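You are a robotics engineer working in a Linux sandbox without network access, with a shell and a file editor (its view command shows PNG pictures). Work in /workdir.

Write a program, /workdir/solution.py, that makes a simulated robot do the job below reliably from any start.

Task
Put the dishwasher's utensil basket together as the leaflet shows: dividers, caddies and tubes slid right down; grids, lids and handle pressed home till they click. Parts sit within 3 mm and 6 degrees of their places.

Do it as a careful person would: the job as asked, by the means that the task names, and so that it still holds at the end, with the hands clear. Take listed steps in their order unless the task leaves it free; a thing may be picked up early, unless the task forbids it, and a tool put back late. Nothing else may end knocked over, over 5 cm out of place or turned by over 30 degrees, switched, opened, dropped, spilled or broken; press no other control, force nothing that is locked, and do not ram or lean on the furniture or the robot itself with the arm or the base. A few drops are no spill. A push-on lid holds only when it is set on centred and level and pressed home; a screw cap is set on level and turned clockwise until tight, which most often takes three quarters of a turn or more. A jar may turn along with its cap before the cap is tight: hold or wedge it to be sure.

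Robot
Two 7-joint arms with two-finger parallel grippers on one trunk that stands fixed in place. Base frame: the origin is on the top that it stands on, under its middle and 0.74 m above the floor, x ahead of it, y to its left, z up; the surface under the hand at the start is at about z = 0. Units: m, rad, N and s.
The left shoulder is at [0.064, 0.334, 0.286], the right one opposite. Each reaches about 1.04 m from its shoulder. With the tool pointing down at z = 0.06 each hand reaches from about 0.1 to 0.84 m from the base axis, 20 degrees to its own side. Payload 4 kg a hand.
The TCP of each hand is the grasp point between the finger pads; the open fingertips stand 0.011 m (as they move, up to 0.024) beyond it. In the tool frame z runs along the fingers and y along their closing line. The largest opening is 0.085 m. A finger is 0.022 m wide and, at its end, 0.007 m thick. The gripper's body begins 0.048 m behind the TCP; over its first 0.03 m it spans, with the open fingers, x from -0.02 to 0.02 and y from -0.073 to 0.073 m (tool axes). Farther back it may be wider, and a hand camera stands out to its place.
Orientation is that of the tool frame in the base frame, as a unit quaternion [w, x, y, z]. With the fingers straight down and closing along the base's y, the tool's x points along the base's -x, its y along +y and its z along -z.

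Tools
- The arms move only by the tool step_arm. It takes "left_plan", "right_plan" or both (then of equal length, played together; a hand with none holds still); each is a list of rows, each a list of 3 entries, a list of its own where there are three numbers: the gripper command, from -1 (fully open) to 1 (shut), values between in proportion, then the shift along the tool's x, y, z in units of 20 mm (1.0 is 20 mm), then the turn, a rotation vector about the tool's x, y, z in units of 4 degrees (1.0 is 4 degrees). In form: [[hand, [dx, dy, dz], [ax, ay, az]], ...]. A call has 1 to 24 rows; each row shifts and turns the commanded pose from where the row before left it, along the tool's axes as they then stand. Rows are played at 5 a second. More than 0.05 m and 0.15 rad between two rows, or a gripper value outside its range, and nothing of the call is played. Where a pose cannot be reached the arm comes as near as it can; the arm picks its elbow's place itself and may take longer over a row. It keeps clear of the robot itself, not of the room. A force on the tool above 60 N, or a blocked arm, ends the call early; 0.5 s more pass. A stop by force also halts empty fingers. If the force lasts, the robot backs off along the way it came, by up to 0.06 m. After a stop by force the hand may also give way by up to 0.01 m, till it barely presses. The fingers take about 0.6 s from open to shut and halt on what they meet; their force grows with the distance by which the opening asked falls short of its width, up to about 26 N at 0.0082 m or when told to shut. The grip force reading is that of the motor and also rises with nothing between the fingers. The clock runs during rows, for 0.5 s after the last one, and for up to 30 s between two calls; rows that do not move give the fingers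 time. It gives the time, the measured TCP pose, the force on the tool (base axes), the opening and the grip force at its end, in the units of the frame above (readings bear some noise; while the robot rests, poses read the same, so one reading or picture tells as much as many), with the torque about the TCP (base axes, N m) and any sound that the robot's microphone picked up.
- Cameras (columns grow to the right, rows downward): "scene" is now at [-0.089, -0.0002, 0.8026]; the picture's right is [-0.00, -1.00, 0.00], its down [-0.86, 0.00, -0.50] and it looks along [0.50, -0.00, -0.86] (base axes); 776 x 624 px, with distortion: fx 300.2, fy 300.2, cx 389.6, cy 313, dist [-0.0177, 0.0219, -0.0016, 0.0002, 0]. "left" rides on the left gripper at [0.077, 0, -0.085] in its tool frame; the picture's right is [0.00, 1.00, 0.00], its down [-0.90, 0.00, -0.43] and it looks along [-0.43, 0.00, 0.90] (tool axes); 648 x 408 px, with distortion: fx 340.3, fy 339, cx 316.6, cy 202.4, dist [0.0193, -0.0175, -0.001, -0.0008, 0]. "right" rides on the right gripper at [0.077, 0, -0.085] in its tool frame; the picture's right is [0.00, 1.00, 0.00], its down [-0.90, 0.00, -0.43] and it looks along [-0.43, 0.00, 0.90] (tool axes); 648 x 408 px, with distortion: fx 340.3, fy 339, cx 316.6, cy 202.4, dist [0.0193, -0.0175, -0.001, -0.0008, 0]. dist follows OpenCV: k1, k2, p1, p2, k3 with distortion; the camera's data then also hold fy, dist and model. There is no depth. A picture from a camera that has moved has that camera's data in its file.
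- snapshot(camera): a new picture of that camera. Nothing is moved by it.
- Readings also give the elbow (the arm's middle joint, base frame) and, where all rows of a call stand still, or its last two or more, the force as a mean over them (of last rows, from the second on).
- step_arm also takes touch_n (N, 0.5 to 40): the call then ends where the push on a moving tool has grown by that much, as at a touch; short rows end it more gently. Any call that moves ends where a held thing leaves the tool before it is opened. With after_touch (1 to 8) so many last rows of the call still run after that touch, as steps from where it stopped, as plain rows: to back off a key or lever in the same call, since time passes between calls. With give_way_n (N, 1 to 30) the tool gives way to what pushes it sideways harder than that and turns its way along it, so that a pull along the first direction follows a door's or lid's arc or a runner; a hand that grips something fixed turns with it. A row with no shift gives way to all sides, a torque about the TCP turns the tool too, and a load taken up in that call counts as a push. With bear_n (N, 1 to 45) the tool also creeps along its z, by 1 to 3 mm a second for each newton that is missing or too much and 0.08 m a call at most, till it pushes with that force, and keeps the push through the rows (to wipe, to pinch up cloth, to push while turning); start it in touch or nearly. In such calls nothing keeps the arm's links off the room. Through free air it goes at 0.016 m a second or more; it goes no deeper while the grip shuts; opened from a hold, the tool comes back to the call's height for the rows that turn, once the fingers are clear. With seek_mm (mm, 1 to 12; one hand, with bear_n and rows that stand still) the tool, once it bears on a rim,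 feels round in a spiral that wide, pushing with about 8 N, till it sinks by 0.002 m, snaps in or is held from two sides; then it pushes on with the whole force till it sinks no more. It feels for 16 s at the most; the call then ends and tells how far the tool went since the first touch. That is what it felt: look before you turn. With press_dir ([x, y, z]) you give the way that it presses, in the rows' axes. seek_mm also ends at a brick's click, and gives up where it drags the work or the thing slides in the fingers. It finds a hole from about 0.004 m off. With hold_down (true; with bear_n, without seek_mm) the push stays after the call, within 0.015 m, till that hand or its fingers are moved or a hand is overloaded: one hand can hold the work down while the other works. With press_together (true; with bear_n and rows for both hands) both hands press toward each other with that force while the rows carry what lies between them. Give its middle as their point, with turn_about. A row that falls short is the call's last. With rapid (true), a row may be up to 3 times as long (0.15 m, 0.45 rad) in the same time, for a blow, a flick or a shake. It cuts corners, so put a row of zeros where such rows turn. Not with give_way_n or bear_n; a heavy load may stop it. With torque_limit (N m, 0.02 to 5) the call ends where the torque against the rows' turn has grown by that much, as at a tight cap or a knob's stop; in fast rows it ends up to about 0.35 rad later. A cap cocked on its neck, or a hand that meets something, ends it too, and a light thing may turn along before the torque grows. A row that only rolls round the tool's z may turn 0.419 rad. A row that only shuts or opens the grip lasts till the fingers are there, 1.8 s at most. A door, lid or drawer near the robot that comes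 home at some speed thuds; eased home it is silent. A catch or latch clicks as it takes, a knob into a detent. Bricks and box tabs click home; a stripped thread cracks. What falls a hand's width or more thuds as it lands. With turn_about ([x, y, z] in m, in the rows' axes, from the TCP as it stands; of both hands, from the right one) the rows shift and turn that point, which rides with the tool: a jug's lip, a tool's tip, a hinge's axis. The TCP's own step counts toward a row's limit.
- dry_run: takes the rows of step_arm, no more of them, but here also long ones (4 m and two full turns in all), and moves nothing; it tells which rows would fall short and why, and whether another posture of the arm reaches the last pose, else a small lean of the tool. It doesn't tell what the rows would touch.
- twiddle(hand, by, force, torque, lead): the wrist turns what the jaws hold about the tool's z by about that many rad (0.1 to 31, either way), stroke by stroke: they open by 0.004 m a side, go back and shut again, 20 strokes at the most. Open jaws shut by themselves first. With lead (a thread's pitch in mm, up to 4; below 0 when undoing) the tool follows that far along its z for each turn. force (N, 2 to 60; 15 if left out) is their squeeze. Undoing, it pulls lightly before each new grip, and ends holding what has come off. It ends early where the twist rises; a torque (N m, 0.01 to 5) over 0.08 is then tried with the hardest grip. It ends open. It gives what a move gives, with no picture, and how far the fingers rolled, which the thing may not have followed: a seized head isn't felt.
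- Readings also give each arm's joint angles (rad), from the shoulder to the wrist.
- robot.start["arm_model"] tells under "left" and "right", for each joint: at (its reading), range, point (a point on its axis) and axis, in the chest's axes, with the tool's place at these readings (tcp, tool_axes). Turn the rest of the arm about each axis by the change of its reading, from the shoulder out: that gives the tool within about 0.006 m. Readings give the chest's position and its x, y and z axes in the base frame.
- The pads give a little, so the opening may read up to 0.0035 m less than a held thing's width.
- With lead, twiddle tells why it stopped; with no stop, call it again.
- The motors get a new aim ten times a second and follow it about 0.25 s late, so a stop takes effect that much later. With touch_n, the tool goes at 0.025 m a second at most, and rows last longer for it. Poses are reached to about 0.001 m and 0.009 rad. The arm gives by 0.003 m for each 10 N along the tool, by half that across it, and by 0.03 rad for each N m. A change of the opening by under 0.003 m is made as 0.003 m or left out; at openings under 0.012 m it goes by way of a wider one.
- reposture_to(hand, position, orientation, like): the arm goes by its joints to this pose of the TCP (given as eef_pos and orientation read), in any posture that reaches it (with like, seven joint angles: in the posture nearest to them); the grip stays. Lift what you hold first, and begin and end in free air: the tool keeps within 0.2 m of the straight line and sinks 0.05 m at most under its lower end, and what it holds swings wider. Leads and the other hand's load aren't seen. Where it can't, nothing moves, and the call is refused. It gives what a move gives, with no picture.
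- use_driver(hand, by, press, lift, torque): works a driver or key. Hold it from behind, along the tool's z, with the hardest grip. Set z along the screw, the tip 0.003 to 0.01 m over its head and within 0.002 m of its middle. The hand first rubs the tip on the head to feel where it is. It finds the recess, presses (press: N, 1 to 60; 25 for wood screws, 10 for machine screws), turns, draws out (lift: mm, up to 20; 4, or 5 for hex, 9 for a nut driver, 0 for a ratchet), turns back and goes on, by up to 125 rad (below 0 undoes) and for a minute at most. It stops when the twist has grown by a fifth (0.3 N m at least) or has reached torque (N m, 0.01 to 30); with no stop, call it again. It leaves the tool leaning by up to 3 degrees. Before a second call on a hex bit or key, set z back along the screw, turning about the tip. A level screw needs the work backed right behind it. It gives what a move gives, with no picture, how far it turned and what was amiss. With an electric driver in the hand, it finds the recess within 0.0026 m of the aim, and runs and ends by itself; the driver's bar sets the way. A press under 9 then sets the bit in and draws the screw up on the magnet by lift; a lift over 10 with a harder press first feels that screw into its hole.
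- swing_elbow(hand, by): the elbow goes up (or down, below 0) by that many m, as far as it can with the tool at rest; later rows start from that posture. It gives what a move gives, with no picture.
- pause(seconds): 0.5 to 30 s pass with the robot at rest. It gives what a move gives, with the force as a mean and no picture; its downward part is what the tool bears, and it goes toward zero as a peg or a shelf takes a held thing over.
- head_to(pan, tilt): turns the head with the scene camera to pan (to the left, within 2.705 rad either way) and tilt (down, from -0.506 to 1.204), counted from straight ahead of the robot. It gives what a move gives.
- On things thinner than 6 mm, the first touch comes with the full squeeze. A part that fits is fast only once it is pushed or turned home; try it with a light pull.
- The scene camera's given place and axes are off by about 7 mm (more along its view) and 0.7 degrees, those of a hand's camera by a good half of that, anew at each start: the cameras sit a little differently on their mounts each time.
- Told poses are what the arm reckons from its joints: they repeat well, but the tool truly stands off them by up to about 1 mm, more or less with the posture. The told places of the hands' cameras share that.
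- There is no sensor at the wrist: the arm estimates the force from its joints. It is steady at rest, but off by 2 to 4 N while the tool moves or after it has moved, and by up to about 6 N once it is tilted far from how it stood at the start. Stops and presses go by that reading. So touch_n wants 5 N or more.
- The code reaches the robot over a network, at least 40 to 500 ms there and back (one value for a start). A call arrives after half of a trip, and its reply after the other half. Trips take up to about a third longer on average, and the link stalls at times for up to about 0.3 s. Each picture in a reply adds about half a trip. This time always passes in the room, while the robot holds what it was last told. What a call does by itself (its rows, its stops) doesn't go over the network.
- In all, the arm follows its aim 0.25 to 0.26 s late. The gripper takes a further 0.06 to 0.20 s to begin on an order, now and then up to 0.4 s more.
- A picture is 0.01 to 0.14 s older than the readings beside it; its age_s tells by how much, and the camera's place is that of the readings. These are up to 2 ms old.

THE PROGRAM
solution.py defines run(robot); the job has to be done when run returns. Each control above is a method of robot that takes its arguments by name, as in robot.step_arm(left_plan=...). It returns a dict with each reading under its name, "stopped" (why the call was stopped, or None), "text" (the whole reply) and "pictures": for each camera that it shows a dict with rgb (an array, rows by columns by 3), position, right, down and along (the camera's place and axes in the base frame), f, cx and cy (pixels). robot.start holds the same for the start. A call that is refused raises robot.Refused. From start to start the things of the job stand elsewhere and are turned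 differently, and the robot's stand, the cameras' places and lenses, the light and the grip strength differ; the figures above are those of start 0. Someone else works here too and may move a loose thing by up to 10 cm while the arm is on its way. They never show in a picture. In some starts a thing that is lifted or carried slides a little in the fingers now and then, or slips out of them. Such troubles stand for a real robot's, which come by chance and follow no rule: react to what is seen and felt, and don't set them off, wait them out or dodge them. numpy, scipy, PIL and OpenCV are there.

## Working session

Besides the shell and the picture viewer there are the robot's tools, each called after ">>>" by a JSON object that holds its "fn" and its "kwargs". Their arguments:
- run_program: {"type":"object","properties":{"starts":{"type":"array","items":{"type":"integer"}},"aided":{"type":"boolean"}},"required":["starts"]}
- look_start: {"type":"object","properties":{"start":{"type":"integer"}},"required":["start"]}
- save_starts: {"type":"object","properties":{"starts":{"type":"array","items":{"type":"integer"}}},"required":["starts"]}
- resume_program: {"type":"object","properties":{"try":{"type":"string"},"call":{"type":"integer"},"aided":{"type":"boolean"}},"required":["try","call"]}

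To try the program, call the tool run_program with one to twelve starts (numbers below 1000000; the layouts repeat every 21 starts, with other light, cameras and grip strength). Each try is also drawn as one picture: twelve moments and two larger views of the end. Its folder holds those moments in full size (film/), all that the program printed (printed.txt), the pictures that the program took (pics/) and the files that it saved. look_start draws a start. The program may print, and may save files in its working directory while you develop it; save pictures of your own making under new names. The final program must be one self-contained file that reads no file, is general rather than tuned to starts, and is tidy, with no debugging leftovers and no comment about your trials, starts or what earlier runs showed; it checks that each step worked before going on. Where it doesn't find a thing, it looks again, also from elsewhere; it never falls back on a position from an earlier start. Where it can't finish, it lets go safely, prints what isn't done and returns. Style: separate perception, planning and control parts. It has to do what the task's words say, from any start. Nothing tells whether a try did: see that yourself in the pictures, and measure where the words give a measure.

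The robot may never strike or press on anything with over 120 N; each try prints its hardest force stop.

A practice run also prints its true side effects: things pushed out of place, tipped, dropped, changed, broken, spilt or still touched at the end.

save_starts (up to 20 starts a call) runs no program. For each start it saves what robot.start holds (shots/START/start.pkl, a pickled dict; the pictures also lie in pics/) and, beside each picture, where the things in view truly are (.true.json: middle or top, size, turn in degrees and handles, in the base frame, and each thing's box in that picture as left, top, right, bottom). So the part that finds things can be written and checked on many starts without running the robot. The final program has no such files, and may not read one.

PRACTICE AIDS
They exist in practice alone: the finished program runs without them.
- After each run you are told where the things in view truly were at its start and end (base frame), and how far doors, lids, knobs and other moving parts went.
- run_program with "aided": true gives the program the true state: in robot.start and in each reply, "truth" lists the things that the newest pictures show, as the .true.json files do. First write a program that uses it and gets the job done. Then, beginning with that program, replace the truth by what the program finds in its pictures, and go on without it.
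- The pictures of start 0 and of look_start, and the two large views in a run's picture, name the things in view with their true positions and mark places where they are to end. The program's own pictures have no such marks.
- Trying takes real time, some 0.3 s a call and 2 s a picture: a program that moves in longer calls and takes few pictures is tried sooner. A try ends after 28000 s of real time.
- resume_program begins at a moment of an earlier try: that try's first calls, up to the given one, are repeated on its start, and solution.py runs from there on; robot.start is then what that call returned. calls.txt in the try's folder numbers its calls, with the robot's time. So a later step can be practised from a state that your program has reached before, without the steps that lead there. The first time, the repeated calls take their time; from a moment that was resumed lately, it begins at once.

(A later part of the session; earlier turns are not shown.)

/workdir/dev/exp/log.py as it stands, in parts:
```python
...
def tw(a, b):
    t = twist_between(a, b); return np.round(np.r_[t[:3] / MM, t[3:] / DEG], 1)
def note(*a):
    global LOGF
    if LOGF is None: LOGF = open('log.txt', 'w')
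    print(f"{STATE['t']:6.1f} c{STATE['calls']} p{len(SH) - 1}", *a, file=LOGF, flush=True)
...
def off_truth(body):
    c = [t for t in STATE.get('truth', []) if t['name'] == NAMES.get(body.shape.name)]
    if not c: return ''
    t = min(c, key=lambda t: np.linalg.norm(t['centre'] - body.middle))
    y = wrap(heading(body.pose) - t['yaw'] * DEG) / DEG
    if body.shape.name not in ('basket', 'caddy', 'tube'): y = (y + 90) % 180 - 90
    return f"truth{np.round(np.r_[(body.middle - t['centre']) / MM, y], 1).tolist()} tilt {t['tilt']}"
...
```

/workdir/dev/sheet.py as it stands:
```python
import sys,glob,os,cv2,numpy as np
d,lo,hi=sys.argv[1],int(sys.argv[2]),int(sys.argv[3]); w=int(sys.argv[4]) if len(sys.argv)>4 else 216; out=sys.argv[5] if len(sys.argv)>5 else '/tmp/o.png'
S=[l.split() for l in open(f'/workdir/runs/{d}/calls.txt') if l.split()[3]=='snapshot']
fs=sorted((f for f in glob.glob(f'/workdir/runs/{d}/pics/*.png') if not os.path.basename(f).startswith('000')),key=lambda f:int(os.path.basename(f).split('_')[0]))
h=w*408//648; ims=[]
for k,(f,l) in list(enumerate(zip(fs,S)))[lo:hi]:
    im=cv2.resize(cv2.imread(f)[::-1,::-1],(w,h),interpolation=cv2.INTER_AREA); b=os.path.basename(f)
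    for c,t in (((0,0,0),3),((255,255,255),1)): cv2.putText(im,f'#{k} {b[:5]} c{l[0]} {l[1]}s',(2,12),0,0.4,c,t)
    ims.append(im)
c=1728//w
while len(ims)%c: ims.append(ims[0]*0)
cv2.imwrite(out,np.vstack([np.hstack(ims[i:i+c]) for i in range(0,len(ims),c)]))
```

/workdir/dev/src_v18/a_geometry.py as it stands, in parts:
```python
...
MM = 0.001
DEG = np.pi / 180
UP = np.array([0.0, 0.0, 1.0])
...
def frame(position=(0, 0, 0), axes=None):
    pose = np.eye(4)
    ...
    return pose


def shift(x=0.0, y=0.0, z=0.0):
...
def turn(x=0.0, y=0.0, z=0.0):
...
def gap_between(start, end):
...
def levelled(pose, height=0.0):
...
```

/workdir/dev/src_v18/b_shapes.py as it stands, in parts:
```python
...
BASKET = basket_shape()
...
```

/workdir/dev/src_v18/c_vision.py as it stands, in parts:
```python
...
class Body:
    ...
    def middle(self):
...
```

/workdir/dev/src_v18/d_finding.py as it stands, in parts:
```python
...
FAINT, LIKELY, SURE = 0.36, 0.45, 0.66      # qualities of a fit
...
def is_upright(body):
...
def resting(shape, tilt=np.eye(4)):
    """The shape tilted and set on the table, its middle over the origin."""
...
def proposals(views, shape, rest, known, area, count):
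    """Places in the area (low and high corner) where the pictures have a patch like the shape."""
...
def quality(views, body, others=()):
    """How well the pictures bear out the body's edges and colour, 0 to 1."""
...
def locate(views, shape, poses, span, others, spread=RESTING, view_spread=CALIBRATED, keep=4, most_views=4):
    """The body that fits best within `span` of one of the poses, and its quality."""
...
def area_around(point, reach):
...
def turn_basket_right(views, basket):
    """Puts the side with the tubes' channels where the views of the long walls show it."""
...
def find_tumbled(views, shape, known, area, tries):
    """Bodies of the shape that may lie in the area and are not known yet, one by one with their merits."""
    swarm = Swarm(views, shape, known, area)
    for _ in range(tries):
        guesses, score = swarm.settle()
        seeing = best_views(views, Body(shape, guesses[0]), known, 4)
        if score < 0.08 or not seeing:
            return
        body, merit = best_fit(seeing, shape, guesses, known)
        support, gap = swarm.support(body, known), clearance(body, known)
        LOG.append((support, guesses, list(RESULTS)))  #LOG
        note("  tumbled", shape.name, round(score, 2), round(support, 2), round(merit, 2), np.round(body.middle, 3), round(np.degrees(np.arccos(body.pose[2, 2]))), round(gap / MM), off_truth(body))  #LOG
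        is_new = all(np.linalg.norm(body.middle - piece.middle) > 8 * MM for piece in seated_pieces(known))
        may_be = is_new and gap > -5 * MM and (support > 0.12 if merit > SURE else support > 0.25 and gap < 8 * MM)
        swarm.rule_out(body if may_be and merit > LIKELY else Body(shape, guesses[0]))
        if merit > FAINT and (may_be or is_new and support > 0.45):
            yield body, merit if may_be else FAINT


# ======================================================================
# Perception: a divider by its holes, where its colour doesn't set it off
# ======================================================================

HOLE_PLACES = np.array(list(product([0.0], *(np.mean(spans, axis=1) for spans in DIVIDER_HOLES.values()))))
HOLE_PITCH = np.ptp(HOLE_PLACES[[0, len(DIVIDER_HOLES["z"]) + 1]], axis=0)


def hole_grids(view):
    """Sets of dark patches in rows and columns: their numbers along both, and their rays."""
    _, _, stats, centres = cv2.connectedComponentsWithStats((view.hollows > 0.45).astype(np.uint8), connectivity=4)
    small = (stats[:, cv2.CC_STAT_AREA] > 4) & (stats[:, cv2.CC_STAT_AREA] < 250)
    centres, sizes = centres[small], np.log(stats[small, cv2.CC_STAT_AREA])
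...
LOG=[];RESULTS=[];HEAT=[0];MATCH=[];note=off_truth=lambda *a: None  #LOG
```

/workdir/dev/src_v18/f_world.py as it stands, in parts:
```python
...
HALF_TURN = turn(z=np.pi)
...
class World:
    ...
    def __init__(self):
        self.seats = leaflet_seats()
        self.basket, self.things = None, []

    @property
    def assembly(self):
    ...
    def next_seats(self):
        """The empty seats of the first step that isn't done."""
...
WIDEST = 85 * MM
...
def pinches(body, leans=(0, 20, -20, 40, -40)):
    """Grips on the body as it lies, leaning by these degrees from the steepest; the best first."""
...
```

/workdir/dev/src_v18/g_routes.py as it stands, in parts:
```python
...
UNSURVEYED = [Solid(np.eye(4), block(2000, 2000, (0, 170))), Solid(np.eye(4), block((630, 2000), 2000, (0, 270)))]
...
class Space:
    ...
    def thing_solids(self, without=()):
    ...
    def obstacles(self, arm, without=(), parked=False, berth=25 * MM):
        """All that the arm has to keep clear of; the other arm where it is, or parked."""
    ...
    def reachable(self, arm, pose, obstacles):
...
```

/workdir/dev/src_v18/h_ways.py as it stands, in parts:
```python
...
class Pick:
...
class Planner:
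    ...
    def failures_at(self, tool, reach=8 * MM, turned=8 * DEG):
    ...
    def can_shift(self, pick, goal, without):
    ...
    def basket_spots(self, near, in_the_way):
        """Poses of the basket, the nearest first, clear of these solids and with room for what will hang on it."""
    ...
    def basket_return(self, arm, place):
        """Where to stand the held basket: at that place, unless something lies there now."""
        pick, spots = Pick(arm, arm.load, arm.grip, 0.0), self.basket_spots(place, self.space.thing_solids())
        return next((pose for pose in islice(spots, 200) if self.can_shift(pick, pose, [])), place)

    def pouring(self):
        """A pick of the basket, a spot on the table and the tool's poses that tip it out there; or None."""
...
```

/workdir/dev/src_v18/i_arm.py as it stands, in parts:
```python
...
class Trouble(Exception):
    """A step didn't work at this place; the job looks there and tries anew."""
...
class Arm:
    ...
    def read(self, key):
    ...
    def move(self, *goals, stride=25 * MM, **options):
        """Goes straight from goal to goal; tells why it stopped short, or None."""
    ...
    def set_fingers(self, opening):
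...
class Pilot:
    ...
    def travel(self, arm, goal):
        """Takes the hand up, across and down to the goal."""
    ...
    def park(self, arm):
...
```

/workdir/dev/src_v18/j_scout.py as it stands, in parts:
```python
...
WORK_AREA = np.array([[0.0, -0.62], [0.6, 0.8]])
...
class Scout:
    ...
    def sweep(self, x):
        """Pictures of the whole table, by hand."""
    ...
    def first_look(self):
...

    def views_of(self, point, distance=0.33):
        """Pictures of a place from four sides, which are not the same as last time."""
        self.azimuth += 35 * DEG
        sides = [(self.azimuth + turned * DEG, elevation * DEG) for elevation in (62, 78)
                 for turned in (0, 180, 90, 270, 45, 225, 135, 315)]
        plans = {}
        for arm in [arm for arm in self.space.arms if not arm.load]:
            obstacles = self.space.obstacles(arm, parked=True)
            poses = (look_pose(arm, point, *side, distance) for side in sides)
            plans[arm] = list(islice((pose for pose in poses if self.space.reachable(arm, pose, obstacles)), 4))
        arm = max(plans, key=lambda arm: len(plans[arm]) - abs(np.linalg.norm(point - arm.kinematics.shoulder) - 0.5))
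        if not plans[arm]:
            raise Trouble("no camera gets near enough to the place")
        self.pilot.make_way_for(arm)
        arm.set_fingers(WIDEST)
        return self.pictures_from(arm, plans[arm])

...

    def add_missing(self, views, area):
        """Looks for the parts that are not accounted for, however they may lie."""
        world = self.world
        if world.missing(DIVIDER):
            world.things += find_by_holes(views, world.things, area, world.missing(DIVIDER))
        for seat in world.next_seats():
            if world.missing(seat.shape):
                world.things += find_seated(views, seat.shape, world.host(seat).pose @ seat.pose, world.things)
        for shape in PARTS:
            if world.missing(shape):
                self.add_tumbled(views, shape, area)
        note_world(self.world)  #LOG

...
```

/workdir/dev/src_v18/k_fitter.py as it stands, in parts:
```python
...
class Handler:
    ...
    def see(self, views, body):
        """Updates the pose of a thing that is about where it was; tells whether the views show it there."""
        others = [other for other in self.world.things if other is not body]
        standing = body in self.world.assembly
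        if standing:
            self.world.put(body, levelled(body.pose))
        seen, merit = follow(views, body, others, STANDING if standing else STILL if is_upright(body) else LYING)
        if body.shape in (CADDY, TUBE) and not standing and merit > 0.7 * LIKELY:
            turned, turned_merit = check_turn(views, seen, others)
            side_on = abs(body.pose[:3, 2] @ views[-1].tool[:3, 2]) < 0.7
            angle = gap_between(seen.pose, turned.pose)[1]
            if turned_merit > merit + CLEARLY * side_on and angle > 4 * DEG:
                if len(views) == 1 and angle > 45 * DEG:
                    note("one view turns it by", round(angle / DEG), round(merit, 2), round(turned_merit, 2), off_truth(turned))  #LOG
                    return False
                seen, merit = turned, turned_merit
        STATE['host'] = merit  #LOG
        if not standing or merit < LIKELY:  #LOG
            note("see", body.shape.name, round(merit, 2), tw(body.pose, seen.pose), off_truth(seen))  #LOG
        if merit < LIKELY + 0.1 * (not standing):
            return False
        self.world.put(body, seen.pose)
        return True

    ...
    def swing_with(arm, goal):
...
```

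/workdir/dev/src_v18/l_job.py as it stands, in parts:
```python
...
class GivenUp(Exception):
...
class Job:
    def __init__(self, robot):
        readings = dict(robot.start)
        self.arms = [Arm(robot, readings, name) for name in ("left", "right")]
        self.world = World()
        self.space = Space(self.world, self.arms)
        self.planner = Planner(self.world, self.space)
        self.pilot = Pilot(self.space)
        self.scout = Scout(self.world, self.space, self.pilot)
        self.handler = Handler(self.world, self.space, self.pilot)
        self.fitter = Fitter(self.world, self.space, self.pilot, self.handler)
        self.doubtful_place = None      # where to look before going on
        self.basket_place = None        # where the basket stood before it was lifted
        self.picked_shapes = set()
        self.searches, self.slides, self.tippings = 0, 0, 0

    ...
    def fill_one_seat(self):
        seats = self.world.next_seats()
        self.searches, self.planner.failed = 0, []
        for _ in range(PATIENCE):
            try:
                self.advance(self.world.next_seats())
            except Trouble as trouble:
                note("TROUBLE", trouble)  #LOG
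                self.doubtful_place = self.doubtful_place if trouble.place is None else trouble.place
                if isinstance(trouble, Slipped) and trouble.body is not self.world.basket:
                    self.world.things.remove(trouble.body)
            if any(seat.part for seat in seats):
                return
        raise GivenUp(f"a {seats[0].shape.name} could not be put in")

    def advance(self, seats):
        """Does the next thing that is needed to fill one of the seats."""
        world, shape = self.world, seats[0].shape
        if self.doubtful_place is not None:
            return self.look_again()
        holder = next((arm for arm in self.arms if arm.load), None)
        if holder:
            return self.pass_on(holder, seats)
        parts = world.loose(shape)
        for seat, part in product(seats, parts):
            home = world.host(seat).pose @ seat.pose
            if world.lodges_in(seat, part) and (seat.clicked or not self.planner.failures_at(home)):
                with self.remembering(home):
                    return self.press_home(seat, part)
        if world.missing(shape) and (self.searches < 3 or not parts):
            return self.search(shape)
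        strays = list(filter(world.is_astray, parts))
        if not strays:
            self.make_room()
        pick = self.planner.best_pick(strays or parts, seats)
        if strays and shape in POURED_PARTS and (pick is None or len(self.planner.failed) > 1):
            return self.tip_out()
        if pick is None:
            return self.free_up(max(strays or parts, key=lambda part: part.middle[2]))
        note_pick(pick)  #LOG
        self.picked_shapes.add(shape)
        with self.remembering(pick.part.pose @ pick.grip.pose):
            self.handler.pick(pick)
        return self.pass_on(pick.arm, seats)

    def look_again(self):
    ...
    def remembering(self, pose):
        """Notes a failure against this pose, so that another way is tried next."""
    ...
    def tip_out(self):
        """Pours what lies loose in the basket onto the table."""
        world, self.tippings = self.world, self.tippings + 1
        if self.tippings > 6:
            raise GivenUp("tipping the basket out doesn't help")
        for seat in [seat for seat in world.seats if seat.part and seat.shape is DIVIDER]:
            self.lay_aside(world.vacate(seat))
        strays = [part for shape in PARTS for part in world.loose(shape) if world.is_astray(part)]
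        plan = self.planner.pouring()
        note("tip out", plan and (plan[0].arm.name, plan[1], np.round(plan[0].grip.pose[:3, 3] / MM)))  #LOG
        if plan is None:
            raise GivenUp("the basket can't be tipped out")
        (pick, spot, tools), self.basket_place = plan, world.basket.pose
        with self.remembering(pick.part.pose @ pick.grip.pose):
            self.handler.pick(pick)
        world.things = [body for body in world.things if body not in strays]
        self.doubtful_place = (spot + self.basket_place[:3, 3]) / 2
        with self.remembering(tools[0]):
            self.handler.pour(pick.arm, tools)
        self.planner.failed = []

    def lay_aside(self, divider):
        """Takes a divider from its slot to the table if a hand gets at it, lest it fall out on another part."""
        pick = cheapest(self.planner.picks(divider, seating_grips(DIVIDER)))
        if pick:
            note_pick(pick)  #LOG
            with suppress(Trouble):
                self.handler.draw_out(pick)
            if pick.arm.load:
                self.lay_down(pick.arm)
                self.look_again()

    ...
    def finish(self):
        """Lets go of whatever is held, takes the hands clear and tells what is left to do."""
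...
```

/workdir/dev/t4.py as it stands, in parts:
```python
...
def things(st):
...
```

```bash
cd /workdir; sed -n 290,425p dev/src/d_finding.py; grep -n "BASKET" dev/src/b_shapes.py; grep -n "class Body" -A22 dev/src/*.py | head -60
```

```text
def see_in_hand(views, part, held, others):
    """Finds how the part lies between the pads, where it may have slid or turned; tells the quality."""
    tool, rest = views[0].tool, [other for other in others if other is not part]

    def fitted(pose, doubt=CLEARLY):
        guess = Body(part.shape, pose)
        merit = fit_alone(views, guess, rest, in_hand_spread(part), CALIBRATED, (3, 3, 2), tool)
        return merit + agreement(views, guess, rest, True)[0] - doubt, merit, guess.pose

    def searched(pose, angles, step, span):
        guess = Body(part.shape, pose)
        poses = [spun(guess, tool[:3, 1] * angle * DEG) for angle in angles]
        shifts = lattice_of(step, span, 0, span) @ tool[:3, :3].T
        scores = sum(search(views, guess, poses, shifts, step, rest, main_only) for main_only in (True, False))
        best_pose, best_shift = np.unravel_index(scores.argmax(), scores.shape)
        return frame(shifts[best_shift]) @ poses[best_pose]

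    def fitted_near(pose):
        return fitted(searched(pose, range(-16, 17, 2), 1.5 * MM, 13.5 * MM))

    results = [fitted(tool @ held, doubt=0), fitted_near(tool @ held)]
    if max(merit for _, merit, _ in results) < LIKELY + 0.1:
        results += [fitted_near(searched(tool @ held, range(first, first + 45, 5), 4 * MM, 48 * MM))
                    for first in range(-90, 90, 45)]
    _, merit, part.pose = max(results, key=lambda result: result[0])
    return merit


def see_in_seat(views, part, home, others):
    """Finds how the part stands in its seat, where it may not be right down; tells the quality."""
    results, rest = [], [other for other in others if other is not part]
    for height in np.arange(0, 10, 3) * MM:
        guess = Body(part.shape, shift(z=height) @ home)
        merit = fit_alone(views, guess, rest, (1 * MM, 1 * MM, 1.5 * MM) + (0.02,) * 3, REGISTERED)
        results.append((merit + agreement(views, guess, rest, True)[0], merit, guess.pose))
    _, merit, part.pose = max(results, key=lambda result: result[0])
    return merit


def between_pads(body, held, before):
    """A pose in the tool frame with only what flat pads allow: a slide along them and a turn about their line."""
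    if body.shape is TUBE:
        return held
    motion = held @ inverse(before)
    return frame(motion[:3, 3] * (1, 0, 1)) @ turn(y=rotation_vector(motion)[1]) @ before


def in_hand_spread(part):
    return 3 * MM, 0.6 * MM, 3 * MM, 0.005, 0.05, 0.05 if part.shape is TUBE else 0.007


# ======================================================================
# Perception: parts that have fallen and lie anyhow
# ======================================================================

ADRIFT = (6 * MM,) * 3 + (0.15,) * 3


def skin_of(shape, count=120):
    """Points spread evenly over the shape's convex hull, from its middle, and their normals."""
    hull = ConvexHull(shape.outline - shape.middle)
    first, second, third = hull.points[hull.simplices].transpose(1, 0, 2)
    areas = np.cumsum(np.linalg.norm(np.cross(second - first, third - first), axis=1))
    ticks = np.arange(count) + 0.5
    facet = np.searchsorted(areas, ticks * areas[-1] / count)
    out, across = np.sqrt(ticks * 0.7549 % 1)[:, None], (ticks * 0.5698 % 1)[:, None]
    points = first[facet] + out * (second - first)[facet] + out * across * (third - second)[facet]
    return points.astype(np.float32), hull.equations[facet, :3].astype(np.float32)


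def seated_pieces(bodies):
    return [Body(piece, body.pose @ pose) for body in bodies for piece, pose in body.shape.pieces]


def evidence(view, shape, known):
    """For each pixel, from -1 to 1, how much it speaks for a part of that shape that isn't known yet."""
    def beyond(bodies):
        return cv2.erode(unexplained(view, bodies), np.ones((7, 7)))

    likeness = view.likeness(shape.colours) * (view.texture if shape.perforated else 1)
    patch = cv2.morphologyEx(likeness, cv2.MORPH_CLOSE, cv2.getStructuringElement(cv2.MORPH_ELLIPSE, (15, 15)))
    basket = next(body for body in known if body.shape.name == BASKET.name)
    seated = seated_pieces([basket])
    telling = beyond([body for body in known if body.shape is LEAFLET or body.shape.colours[0] in shape.colours])
    if shape is DIVIDER:
        telling *= beyond([basket])
    elif "dark" in shape.colours:
        telling *= np.maximum(beyond([basket]), 1 - beyond([body for body in seated if body.shape is not DIVIDER]))
        patch *= np.clip(2 - 6 * cv2.GaussianBlur(view.likeness(("yellow", "blue", "teal")), (0, 0), 6), 0, 1)
    against = np.clip(1 - 3 * patch, 0, 1) * (0.25 + 0.75 * unexplained(view, known))
    return np.clip(3 * patch - 1, 0, 1) * telling - against


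class Swarm:
    """Many guesses at a part's pose, which are bettered by how their silhouettes cover its patches."""

    def __init__(self, views, shape, known, area):
        size = int(40000 * np.prod(area[1] - area[0]))
        self.views, self.shape, self.random = views, shape, np.random.default_rng(0)
        self.points, self.normals = skin_of(shape)
        self.maps = [evidence(view, shape, known) for view in views]
        self.middles = self.random.uniform([*area[0], 0], [*area[1], 0.14], (size, 3))
        self.axes = Rotation.random(size, 0).as_matrix()

    def scores(self, middles, axes, blur):
        turned = axes.astype(np.float32).transpose(0, 2, 1)
        points, normals = self.points @ turned, self.normals @ turned
        middles[:, 2] = np.maximum(middles[:, 2], -points[..., 2].min(1))
        points, total = points + middles[:, None].astype(np.float32), 0.0
        for view, image in zip(self.views, self.maps):
            sight = view.pose[:3, 3].astype(np.float32) - points
            areas = np.maximum((sight * normals).sum(2), 0) / (sight * sight).sum(2) ** 1.5
            image = np.pad(cv2.GaussianBlur(image, (0, 0), blur)[1:-1, 1:-1], 1)
            total = total + (areas * sample(image, view.project(points))).mean(1)
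        return total * 4 * 0.33 ** 2 / len(self.views)

    def settle(self, size=100, brood=12, rounds=22):
        """The poses at which the best guesses end up, the best first, and its score."""
        batches = [slice(first, first + 5000) for first in range(0, len(self.middles), 5000)]
        scores = np.concatenate([self.scores(self.middles[batch], self.axes[batch], 6) for batch in batches])
        chosen = np.argsort(-scores)[:size]
        middles, axes, rows = self.middles[chosen], self.axes[chosen], np.arange(size)
        for step in np.geomspace(1, 0.07, rounds):
            noise = step * self.random.normal(size=(size, brood, 6)) * (np.arange(brood) > 0)[:, None]
            tried_middles = (middles[:, None] + 12 * MM * noise[..., :3]).reshape(-1, 3)
            turns = Rotation.from_rotvec(0.4 * noise[..., 3:].reshape(-1, 3)).as_matrix()
            tried_axes = turns @ np.repeat(axes, brood, axis=0)
            scores = self.scores(tried_middles, tried_axes, 2 + 4 * step).reshape(size, brood)
            best = rows * brood + scores.argmax(1)
            middles, axes = tried_middles[best], tried_axes[best]
        order = np.argsort(-scores.max(1))
        return [frame(middles[k], axes[k]) @ frame(-self.shape.middle) for k in order], scores.max()

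    def support(self, body, others):
        """The mean evidence at the places where the views should show the body."""
        places = [face_places(view, body, others) for view in self.views]
208:BASKET = basket_shape()
dev/src/c_vision.py:30:class Body:
dev/src/c_vision.py-31-    """A shape at a pose."""
dev/src/c_vision.py-32-
dev/src/c_vision.py-33-    def __init__(self, shape, pose):
dev/src/c_vision.py-34-        self.shape, self.pose = shape, pose
dev/src/c_vision.py-35-
dev/src/c_vision.py-36-    @property
dev/src/c_vision.py-37-    def middle(self):
dev/src/c_vision.py-38-        return apply(self.pose, self.shape.middle)
dev/src/c_vision.py-39-
dev/src/c_vision.py-40-
dev/src/c_vision.py-41-class View:
dev/src/c_vision.py-42-    """One picture, with its camera and the robot parts that hide some of it."""
dev/src/c_vision.py-43-
dev/src/c_vision.py-44-    def __init__(self, picture, mount):
dev/src/c_vision.py-45-        self.rgb = np.ascontiguousarray(picture["rgb"])
dev/src/c_vision.py-46-        axes = squared_up(np.column_stack([picture[key] for key in ("right", "down", "along")]))
dev/src/c_vision.py-47-        self.told = frame(picture["position"], axes)
dev/src/c_vision.py-48-        self.pose = self.told @ mount
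dev/src/c_vision.py-49-        self.focal = np.array([picture["f"], picture.get("fy", picture["f"])])
dev/src/c_vision.py-50-        self.centre = np.array([picture["cx"], picture["cy"]])
dev/src/c_vision.py-51-        self.distortion = np.array(picture.get("dist", np.zeros(5)), float)
dev/src/c_vision.py-52-        self.size = np.array(self.rgb.shape[1::-1])
```

```bash
cd /workdir; awk '{printf "%s:%s:%s ", $1,$2,substr($4,1,4); if (NR%10==0) print ""}' runs/057_start57/calls.txt | sed -n 14,40p; grep -c snapshot runs/057_start57/calls.txt; python3 dev/sheet.py 057_start57 40 88 216 /tmp/o.png
```

```text
131:354.5:step 132:355.4:step 133:360.5:repo 134:367.1:repo 135:368.2:paus 136:368.4:snap 137:373.3:repo 138:374.4:paus 139:374.5:snap 140:378.9:repo 
141:380.0:paus 142:380.1:snap 143:385.3:repo 144:386.4:paus 145:386.5:snap 146:409.3:repo 147:410.4:paus 148:410.5:snap 149:416.3:repo 150:417.4:paus 
151:417.5:snap 152:422.0:repo 153:423.1:paus 154:423.2:snap 155:427.8:repo 156:428.9:paus 157:429.0:snap 158:439.8:repo 159:441.1:step 160:446.4:repo 
161:447.8:step 162:448.9:paus 163:449.0:snap 164:449.9:step 165:453.3:step 166:454.9:step 167:456.1:step 168:457.7:step 169:467.8:repo 170:469.6:step 
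171:471.4:repo 172:473.4:repo 173:475.2:repo 174:476.5:repo 175:477.9:repo 176:479.3:repo 177:480.7:repo 178:482.1:repo 179:483.7:repo 180:485.7:repo 
181:488.5:repo 182:489.7:step 183:493.0:repo 184:496.1:repo 185:502.3:repo 186:503.4:paus 187:503.5:snap 188:508.3:repo 189:509.4:paus 190:509.5:snap 
191:513.7:repo 192:514.8:paus 193:514.9:snap 194:520.3:repo 195:521.4:paus 196:521.5:snap 197:532.3:repo 198:535.3:repo 199:539.1:repo 200:544.1:step 
201:545.2:paus 202:545.3:snap 203:551.6:step 204:552.4:step 205:554.0:step 206:555.8:step 207:556.7:step 208:561.7:repo 209:569.2:repo 210:570.4:paus 
211:570.5:snap 212:575.8:repo 213:576.9:paus 214:577.0:snap 215:581.3:repo 216:582.4:paus 217:582.5:snap 218:587.5:repo 219:588.5:paus 220:588.6:snap 
221:607.8:repo 222:609.2:step 223:614.5:repo 224:615.9:step 225:617.0:paus 226:617.1:snap 227:618.0:step 228:621.4:step 229:623.0:step 230:624.2:step 
231:625.8:step 232:636.1:repo 233:637.9:step 234:639.6:repo 235:641.6:repo 236:643.4:repo 237:644.7:repo 238:646.1:repo 239:647.5:repo 240:648.9:repo 
241:650.3:repo 242:651.9:repo 243:653.9:repo 244:656.7:repo 245:657.9:step 246:661.2:repo 247:664.4:repo 248:669.4:repo 249:670.5:paus 250:670.6:snap 
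251:675.1:repo 252:676.2:paus 253:676.3:snap 254:680.6:repo 255:681.7:paus 256:681.8:snap 257:687.8:repo 258:688.9:paus 259:689.0:snap 260:699.9:repo 
261:701.5:repo 262:703.0:repo 263:704.6:repo 264:706.4:step 265:710.4:repo 266:711.5:step 267:712.5:paus 268:712.6:snap 269:713.5:step 270:716.8:step 
271:718.4:step 272:719.6:step 273:721.2:step 274:723.7:repo 275:728.9:repo 276:733.7:step 277:734.8:paus 278:734.9:snap 279:736.7:step 280:739.4:repo 
281:744.2:step 282:745.3:paus 283:745.4:snap 284:751.0:step 285:752.5:step 286:753.2:step 287:754.7:step 288:756.5:step 289:757.7:step 290:762.2:repo 
291:764.0:step 292:767.9:repo 293:771.6:repo 294:774.5:repo 295:775.6:paus 296:775.7:snap 297:778.7:repo 298:779.8:paus 299:779.9:snap 300:782.6:repo 
301:783.7:paus 302:783.8:snap 303:786.5:repo 304:787.6:paus 305:787.7:snap 306:798.4:repo 307:801.4:repo 308:802.9:repo 309:804.7:step 310:810.1:repo 
311:815.0:step 312:816.0:paus 313:816.1:snap 314:817.0:step 315:819.4:step 316:822.0:step 317:825.6:step 318:827.2:step 319:828.5:step 320:830.7:step 
321:836.9:repo 322:843.0:repo 323:844.6:step 324:845.7:paus 325:845.9:snap 326:848.2:repo 327:850.1:repo 328:853.3:repo 329:854.5:paus 330:854.5:snap 
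331:860.0:repo 332:861.1:paus 333:861.2:snap 334:866.6:repo 335:870.7:step 336:871.8:paus 337:871.9:snap 338:872.8:step 339:876.0:step 340:877.6:step 
341:878.8:step 342:880.8:step 343:887.8:repo 344:893.3:repo 345:898.3:repo 346:903.1:step 347:904.2:paus 348:904.3:snap 349:909.2:step 350:910.0:step 
351:911.6:step 352:913.4:step 353:914.6:step 354:919.8:repo 355:922.6:repo 356:924.9:repo 357:927.5:repo 358:933.6:repo 359:934.7:paus 360:934.9:snap 
361:939.7:repo 362:940.8:paus 363:940.9:snap 364:945.3:repo 365:946.4:paus 366:946.5:snap 367:951.9:repo 368:953.0:paus 369:953.1:snap 370:960.9:repo 
371:965.5:step 372:966.6:paus 373:966.7:snap 374:968.4:step 375:981.7:repo 376:982.8:paus 377:982.9:snap 378:988.9:repo 379:990.7:step 380:994.8:repo 
381:996.7:repo 382:1001.7:repo 383:1002.9:paus 384:1003.0:snap 385:1007.9:repo 386:1009.1:paus 387:1009.1:snap 388:1013.7:repo 389:1014.8:paus 390:1014.9:snap 
391:1020.2:repo 392:1021.3:paus 393:1021.4:snap 394:1031.5:repo 395:1034.8:repo 396:1036.3:repo 397:1041.5:repo 398:1046.3:step 399:1047.4:paus 400:1047.5:snap 
86
```

View /tmp/o.png

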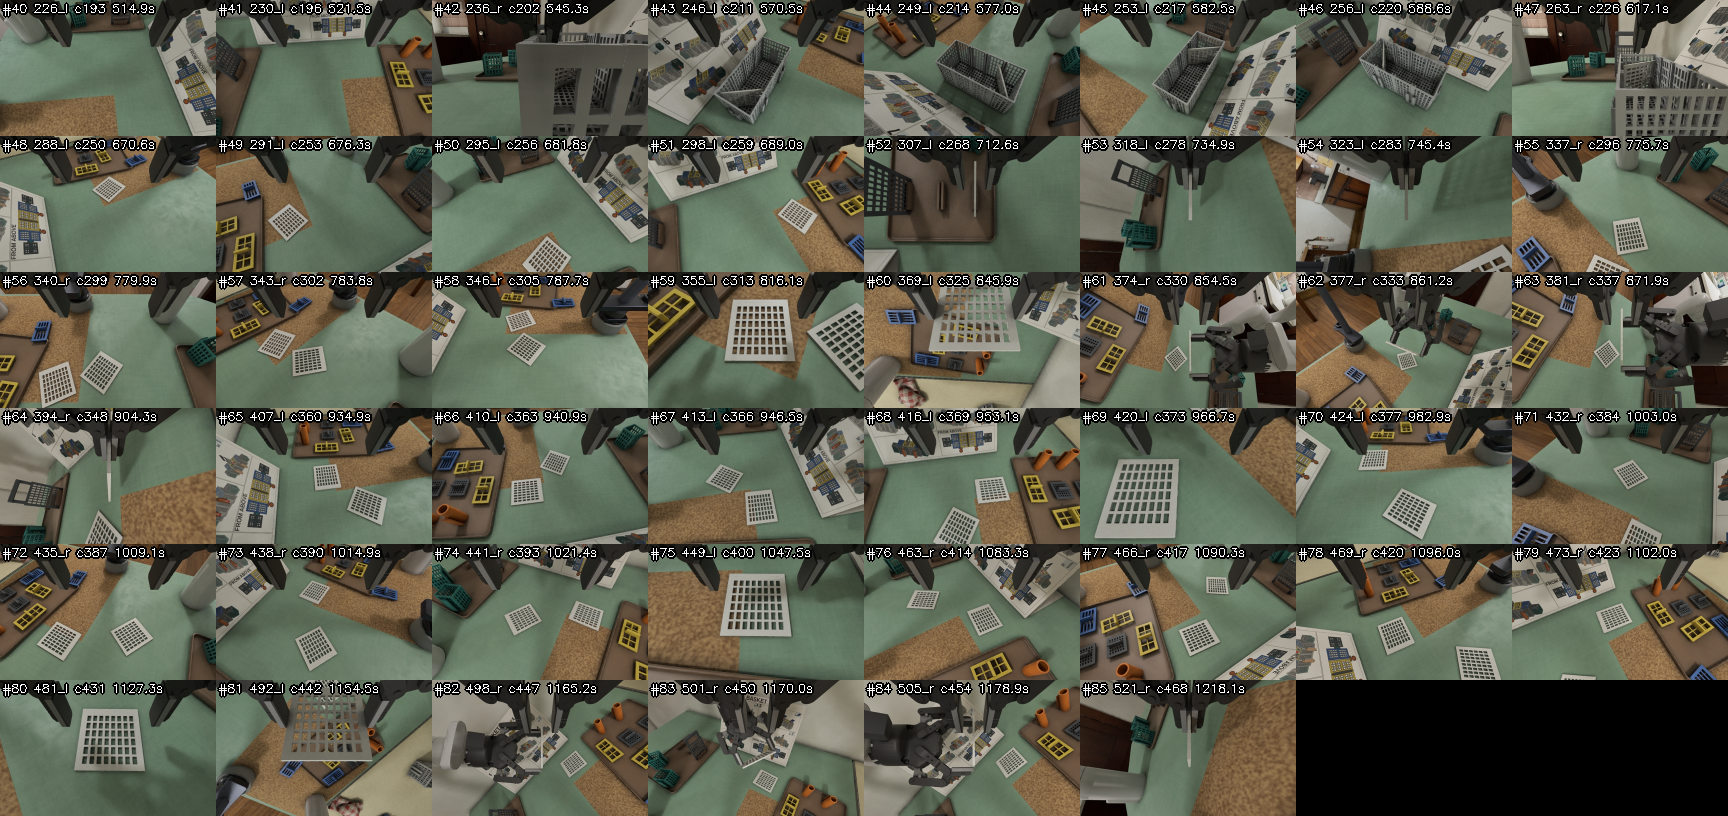

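```bash
cd /workdir/dev; grep -n "def basket_shape" -A32 src/b_shapes.py; grep -n "def levelled" -A6 src/*.py; grep -n "class Shape" -A62 src/b_shapes.py; cat y1.py; cat lg.sh ev.sh; nproc
```

```text
142:def basket_shape():
143-    rows, columns = holes(6, 14.86, 12.2, 52), holes(22, 8.95, 5.6)
144-    plates = [(block(102, 45, (0, 4)), dict(x=columns, y=holes(9, 9.23, 5.6)))]
145-    plain = []
146-    for side in (-1, 1):
147-        plates.append((block(102, (42 * side, 45 * side), (0, 100)), dict(x=columns, z=rows)))
148-        plates.append((block((99 * side, 102 * side), 45, (0, 100)), dict(y=holes(9, 8.57, 5.6), z=rows)))
149-        for slot in (-52, 0, 52):
150-            plain.append(block((slot - 5.4, slot + 5.4), (42 * side, 45 * side), (0, 100)))
151-            plain += [block((slot + 1.8 * k, slot + 5.4 * k), (38 * side, 42 * side), (0, 100)) for k in (-1, 1)]
152-        front = 52 * side
153-        plain.append(block((99 * side, 102 * side), 13.8, (0, 60)))
154-        plain.append(block((front - 13.8, front + 13.8), (-45, -42), (0, 60)))
155-        for k in (-1, 1):
156-            plain.append(block((102 * side, 109.3 * side), (11 * k, 13.8 * k), (0, 60)))
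157-            plain.append(block((106.5 * side, 109.3 * side), (4.3 * k, 13.8 * k), (0, 60)))
158-            plain.append(block((front + 11 * k, front + 13.8 * k), (-52.3, -45), (0, 60)))
159-            plain.append(block((front + 4.3 * k, front + 13.8 * k), (-52.3, -49.5), (0, 60)))
160-    return Shape("basket", "grey", plain, plates, spacing=6 * MM)
161-
162-
163-DIVIDER_HOLES = dict(y=holes(8, 8.67, 5.4), z=holes(6, 12.85, 9.9, 51))
164-
165-
166-def divider_shape():
167-    return Shape("divider", "white", [], [(block(1.5, 41.5, (0, 96)), DIVIDER_HOLES)])
168-
169-
170-def handle_shape():
171-    plate = block(1.5, 41.5, (0, 112.3)), dict(y=holes(8, 8.77, 5.9), z=holes(7, 13.4, 10.8, 59))
172-    posts = [block(1.5, (28.3 * side, 38 * side), (112.3, 144)) for side in (-1, 1)]
173-    bar = shift(0, -38 * MM, 149 * MM) @ turn(x=-np.pi / 2)
174-    return Shape("handle", "dark", posts, [plate]).add_rod(bar, 4 * MM, 76 * MM, flats=(1 * MM, 3 * MM))
src/a_geometry.py:79:def levelled(pose, height=0.0):
src/a_geometry.py-80-    return shift(*pose[:2, 3], height) @ turn(z=heading(pose))
src/a_geometry.py-81-
src/a_geometry.py-82-
src/a_geometry.py-83-def wrap(angle):
src/a_geometry.py-84-    return (angle + np.pi) % (2 * np.pi) - np.pi
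src/a_geometry.py-85-
77:class Shape:
78-    """A rigid thing: `hull` has its plates without their holes, `bars` with them."""
79-
80-    def __init__(self, name, colour, plain, plates=(), spacing=4 * MM):
81-        self.name, self.colours, self.perforated = name, (colour,), bool(plates)
82-        self.pieces = []        # shapes that have been joined to it, with their poses
83-        self.hull = np.array([*plain, *(plate for plate, _ in plates)])
84-        self.bars = np.array([*plain, *(bar for plate, pattern in plates
85-                                        for bar in perforated(plate, **pattern))])
86-        self.points, self.directions, self.normals = box_edges(self.bars, spacing)
87-        outward = 0.3 * MM * self.normals
88-        self.outer = np.column_stack([box_distance(self.points + outward[:, k] - outward[:, 1 - k], self.hull) > 0
89-                                      for k in (0, 1)])
90-        self.smooth = np.zeros(len(self.points), bool)
91-        self.face_points, self.face_normals = box_faces(self.bars, 1.5 * spacing)
92-        self.measure()
93-
94-    def measure(self):
95-        self.bounds = np.array([self.hull[:, 0].min(0), self.hull[:, 1].max(0)])
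96-        self.middle = self.bounds.mean(0)
97-        self.radius = np.linalg.norm(self.bounds[1] - self.middle)
98-        self.main = self.outer.all(1)       # edges of the hull, as against those of the holes
99-        self.outline = self.points[self.main]
100-
101-    def joined(self, other, pose):
102-        """This shape with another one fixed to it, at a pose that is turned by right angles only."""
103-        whole, axes = copy(self), pose[:3, :3].T
104-        whole.colours, whole.pieces = tuple(dict.fromkeys(self.colours + other.colours)), [*self.pieces, (other, pose)]
105-        whole.add(hull=np.sort(apply(pose, other.hull), axis=1), bars=np.sort(apply(pose, other.bars), axis=1),
106-                  points=apply(pose, other.points), directions=other.directions @ axes,
107-                  normals=other.normals @ axes, outer=other.outer, smooth=other.smooth,
108-                  face_points=apply(pose, other.face_points), face_normals=other.face_normals @ axes)
109-        whole.measure()
110-        return whole
111-
112-    def add(self, **values):
113-        for name, added in values.items():
114-            setattr(self, name, np.concatenate([getattr(self, name), added]))
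115-
116-    def add_rod(self, pose, radius, length, flats=(0, 0), bore=None, facets=48):
117-        """Adds a rod along the pose's z axis: round, or with flats between round corners, or a pipe."""
118-        step = 2 * np.pi / facets
119-        ring = lambda angle: np.array([np.cos(angle), np.sin(angle), 0.0])
120-        edges, faces = [], []
121-        for k in range(facets):
122-            out, along = ring((k + 0.5) * step), ring((k + 0.5) * step + np.pi / 2)
123-            foot, sides = out * radius + np.sign(out) * (*flats, 0), (ring(k * step), ring((k + 1) * step))
124-            edges += [(foot + UP * z, UP, sides, True) for z in np.arange(4 * MM, length, 4 * MM)]
125-            if bore and k % 2 == 0:
126-                edges += [(foot + UP * length, along, (out, UP), False), (foot, along, (out, -UP), False),
127-                          (out * bore + UP * length, along, (-out, UP), False)]
128-            if k % 4 == 0:
129-                faces += [(foot + UP * z, out) for z in np.arange(4 * MM, length, 6 * MM)]
130-        points, directions, normals, smooth = map(np.array, zip(*edges))
131-        face_points, face_normals = map(np.array, zip(*faces))
132-        core = [block(*(0.985 * radius * ring(angle)[:2] + flats) / MM, (0, length / MM))
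133-                for angle in np.radians([15, 30, 45, 60, 75])]
134-        core, axes = np.sort(apply(pose, core), axis=1), pose[:3, :3].T
135-        self.add(hull=core, bars=core, points=apply(pose, points), directions=directions @ axes,
136-                 normals=normals @ axes, outer=np.ones((len(edges), 2), bool), smooth=smooth,
137-                 face_points=apply(pose, face_points), face_normals=face_normals @ axes)
138-        self.measure()
139-        return self
from mock import *
from v2 import full_world
np.set_printoptions(precision=2,suppress=True)
def setup(run,st,k):
    sh=loadrun(run,st); s=sh[k]
    w,sp,pl=mock(s); w2=full_world(s); w.__dict__.update(w2.__dict__)
    return sh,w,sp,pl
def blockers(sp,arm,j,extra=0):
    obs=sp.obstacles(arm); out=[]
    for i,s in enumerate(arm_solids(arm,j)):
        for k,o in enumerate(obs+[base_solid(arm),arm_solids(arm,j)[0]]*(i>1)):
            if s.meets(o,extra): out.append(f'solid {i} obstacle {k}/{len(obs)} at {np.round((o.low+o.high)/2,2)} sep {s.gap(o)*1e3:.1f}')
    return out
if __name__=='__main__':
  for st,k in ((17,275),(18,95),(19,125)):
    sh,w,sp,pl=setup(21,st,k)
    t=time.time(); pick,spot,poses=pl.pouring(); arm=pick.arm; print(st,'basket',w.basket.middle,heading(w.basket.pose)/DEG,arm.name,spot,time.time()-t)
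    o=sp.other(arm); o.joints=o.kinematics.solve(park_pose(o))
    goal=sp.raised(arm,w.basket.pose@pick.grip.backed()); j=arm.kinematics.solve(goal)
    print(' goal',goal[:3,3],goal[:3,2],j,j is not None and blockers(sp,arm,j), 'from',arm.joints)
    print(' route',sp.route(arm,goal))
    arm.load,arm.grip,arm.opening=w.basket,pick.grip,0.003
    arm.joints=arm.kinematics.solve(sp.raised(arm,w.basket.pose@pick.grip.pose)); print(' lifted',arm.joints)
    goal=sp.raised(arm,poses[0]@pick.grip.pose); j=arm.kinematics.solve(goal)
    print(' goal',goal[:3,3],goal[:3,2],j,j is not None and blockers(sp,arm,j)); print(' route',sp.route(arm,goal))
#!/bin/bash
# lg.sh run start : compact log
sed -e 's/  */ /g' -e 's/\[ /[/g' -e 's/ \]/]/g' -e 's/\.\([] ]\)/\1/g' -e 's/-0\([] ]\)/0\1/g' /workdir/runs/$1_start$2/log.txt | grep -v "stopped step_arm stopped in row.*touch" | cut -c1-${3:-230}
#!/bin/bash
# ev.sh RRR start : events only
./lg.sh $1 $2 ${3:-130} | grep -v " miss \| entry \|  down \| down [-0-9]\| work \|recheck\| world \| mount \|basket \[(np\|route [a-z]* [0-9]\|watcher\|follow basket 0.[6-9]\|see [a-z ]* 0.[6-9]\| short \|-> seat"
2
```

```bash
cd /workdir/dev; cat > /tmp/p.py <<'EOF'
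import re
def sub(f,a,b):
    s=open('src/'+f).read(); assert s.count(a)==1,(f,a,s.count(a)); open('src/'+f,'w').write(s.replace(a,b))
sub('d_finding.py','''            yield body, merit if may_be else FAINT

''','''            yield body, merit if may_be else FAINT


def find_fallen_basket(views, others, area):
    """The basket as it lies in the area, on whichever face, and its quality."""
    results = [(None, 0.0)]
    for x, y in np.radians([(0, 0), (90, 0), (-90, 0), (0, 90), (180, 0)]):
        rest = resting(BASKET, turn(x=x, y=y))
        for place in proposals(views, BASKET, rest, others, area, 2):
            poses = [frame(place) @ turn(z=yaw * DEG) @ rest for yaw in range(0, 360, 10)]
            results.append(locate(views, BASKET, poses, 50 * MM, others))
            note("  basket?", np.round(np.degrees([x, y])), np.round(place, 3), round(results[-1][1], 2), off_truth(results[-1][0]))  #LOG
    return max(results, key=lambda result: result[1])

''')
sub('f_world.py','''        self.basket, self.things = None, []
''','''        self.basket, self.things = None, []
        self.basket_fell = False        # from its fall till it is seen to stand again
''')
sub('k_fitter.py','''        standing = body in self.world.assembly
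''','''        standing = body in self.world.assembly and not self.world.basket_fell
''')
sub('j_scout.py','''    def views_of(self, point, distance=0.33):''','''    def views_of(self, point, distance=0.33, elevations=(62, 78)):''')
sub('j_scout.py','''for elevation in (62, 78)
''','''for elevation in elevations
''')
sub('j_scout.py','''    def add_missing(self, views, area):''','''    def find_basket(self):
        """Finds the basket after a fall: about where it is thought to be, or else anywhere on the table."""
        basket, self.space.unknown = self.world.basket, UNSURVEYED
        others = [body for body in self.world.things if body is not basket]
        place, views = basket.middle * (1, 1, 0), []
        basket.pose = frame(place)
        with suppress(Trouble):
            views = self.views_of(place, 0.42)
        seen, merit = find_fallen_basket(views, others, area_around(place, 0.3))
        if merit < LIKELY:
            seen, merit = find_fallen_basket(sum(self.sweep(0.38).values(), []), others, WORK_AREA + ((-0.2,), (0.2,)))
        if merit < LIKELY:
            raise Trouble("the basket is nowhere to be seen")
        basket.pose, self.space.unknown = seen.pose, []
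        views = self.views_of(basket.middle, 0.35, (48, 62, 78))
        seen, merit = find_fallen_basket(views, others, area_around(basket.middle, 0.08))
        if merit < LIKELY:
            raise Trouble("the basket can't be made out")
        turn_basket_right(views, seen)
        note("found basket", round(merit, 2), np.round(seen.middle, 3), np.round(seen.pose[2, :3], 2), MATCH[-2:], off_truth(seen))  #LOG
        basket.pose = seen.pose

    def add_missing(self, views, area):''')
sub('h_ways.py','''        """Where to stand the held basket: at that place, unless something lies there now."""
        pick, spots = Pick(arm, arm.load, arm.grip, 0.0), self.basket_spots(place, self.space.thing_solids())
        return next((pose for pose in islice(spots, 200) if self.can_shift(pick, pose, [])), place)
''','''        """Where to stand the held basket: at that place, unless something lies there now; the same way round if it can."""
        pick, others = Pick(arm, arm.load, arm.grip, 0.0), self.space.thing_solids()
        spots = (pose for way in (np.eye(4), HALF_TURN) for pose in islice(self.basket_spots(place @ way, others), 200))
        return next((pose for pose in spots if self.can_shift(pick, pose, [])), place)

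    def basket_pick(self, goals):
        """A pick of the fallen basket with which it can be stood at one of the goals, the first if it can; or None."""
        basket = self.world.basket
        grips = [replace(grip, cost=grip.cost + np.arccos(-grip.pose[2, 2]) / (15 * DEG))
                 for grip in pinches(basket, leans=(0, 25, -25, 45, -45, 60, -60))
                 if grip.pose[2, 2] < -0.4 and not self.failures_at(basket.pose @ grip.pose, 25 * MM, np.pi)]
        picks = list(islice(self.picks(basket, sorted(grips, key=lambda grip: grip.cost)), 60))
        return next((pick for goal, pick in product(goals, picks) if self.can_shift(pick, goal, [basket])), None)
''')
sub('l_job.py','''                if isinstance(trouble, Slipped) and trouble.body is not self.world.basket:
                    self.world.things.remove(trouble.body)
''','''                if isinstance(trouble, Slipped) and trouble.body is self.world.basket:
                    self.world.basket_fell |= not is_upright(trouble.body)
                elif isinstance(trouble, Slipped):
                    self.world.things.remove(trouble.body)
''')
sub('l_job.py','''        if self.doubtful_place is not None:
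            return self.look_again()
        holder = next((arm for arm in self.arms if arm.load), None)
        if holder:
''','''        holder = next((arm for arm in self.arms if arm.load), None)
        if world.basket_fell and not holder:
            return self.retrieve_basket()
        if self.doubtful_place is not None:
            return self.look_again()
        if holder:
''')
sub('l_job.py','''        (pick, spot, tools), self.basket_place = plan, world.basket.pose
''','''        (pick, spot, tools), self.basket_place = plan, world.basket.pose
''')
sub('l_job.py','''    def lay_aside(self, divider):''','''    def retrieve_basket(self):
        """Finds the basket after a fall and takes it up, unless it stands at its place."""
        world, basket, self.retrievals = self.world, self.world.basket, self.retrievals + 1
        if self.retrievals > 8:
            raise GivenUp("the basket fell and couldn't be stood up again")
        self.scout.find_basket()
        place = self.basket_place
        goal = next(self.planner.basket_spots(place, self.space.thing_solids([basket])), place)
        distance, angle = gap_between(goal, basket.pose)
        goals = [goal] if is_upright(basket) else [goal, goal @ HALF_TURN]
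        pick = (distance > 30 * MM or angle > 20 * DEG or not is_upright(basket)) and self.planner.basket_pick(goals)
        note("retrieve", tw(goal, basket.pose), pick and (pick.arm.name, np.round(pick.grip.pose[:3, 3] / MM), np.round(pick.grip.pose[:3, 2], 2), round(pick.cost, 1)))  #LOG
        if pick:
            with self.remembering(basket.pose @ pick.grip.pose):
                self.handler.pick(pick)
        elif is_upright(basket):
            basket.pose, world.basket_fell = levelled(basket.pose), False
        else:
            raise Trouble("no hand gets at the fallen basket")
        self.doubtful_place = place[:3, 3]

    def lay_aside(self, divider):''')
sub('l_job.py','''self.searches, self.slides, self.tippings = 0, 0, 0''','''self.searches, self.slides, self.tippings, self.retrievals = 0, 0, 0, 0''')
EOF
python3 /tmp/p.py; cat > exp/drop.py <<'EOF'
def experiment(job):
    w = job.world
    job.scout.first_look()
    r = np.random.default_rng(int(w.basket.middle[0] * 1e4))
    home = w.basket.pose
    for k in range(3):
        job.planner.failed = []; job.retrievals = 0
        pick, spot, tools = job.planner.pouring(); arm = pick.arm; job.basket_place = home
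        job.handler.pick(pick)
        kind = ['park', 'pour', 'tilt'][(k + int(home[0, 3] * 1e4)) % 3]
        if kind == 'park': job.pilot.park(arm)
        elif kind == 'pour':
            job.pilot.travel(arm, tools[0])
            for t in tools[1:r.integers(2, 6)]: job.handler.swing_with(arm, t)
        else:
            for _ in range(200):
                pose = frame(spot + UP * r.uniform(0.16, 0.25) + r.normal(0, 0.03, 3)) @ turn(z=r.uniform(-3, 3)) @ turn(x=r.uniform(-1.5, 1.5)) @ turn(y=r.uniform(-.5, .5)) @ frame(-BASKET.middle)
                if job.space.reachable(arm, pose @ arm.grip.pose, job.space.obstacles(arm)): break
            job.pilot.travel(arm, pose @ arm.grip.pose)
        note('DROP', kind, np.round(w.basket.middle, 3))
        try:
            arm.load = None; arm.set_fingers(WIDEST); arm.move(arm.aim @ shift(z=-0.06)); arm.set_fingers(0.003)
        except Trouble as t: note(t)
        w.basket_fell = True
        for _ in range(20):
            if not w.basket_fell and job.doubtful_place is None: break
            try: job.advance(w.next_seats())
            except Trouble as trouble:
                note('TROUBLE', trouble); job.doubtful_place = job.doubtful_place if trouble.place is None else trouble.place
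                if isinstance(trouble, Slipped): w.basket_fell = True
                if 'no hand gets' in str(trouble) or 'nowhere' in str(trouble): return job.finish()
        note('RECOVERED', tw(home, w.basket.pose), off_truth(w.basket))
    job.finish()
EOF
python3 build.py exp/log.py exp/drop.py
```

```text
3205 lines
```

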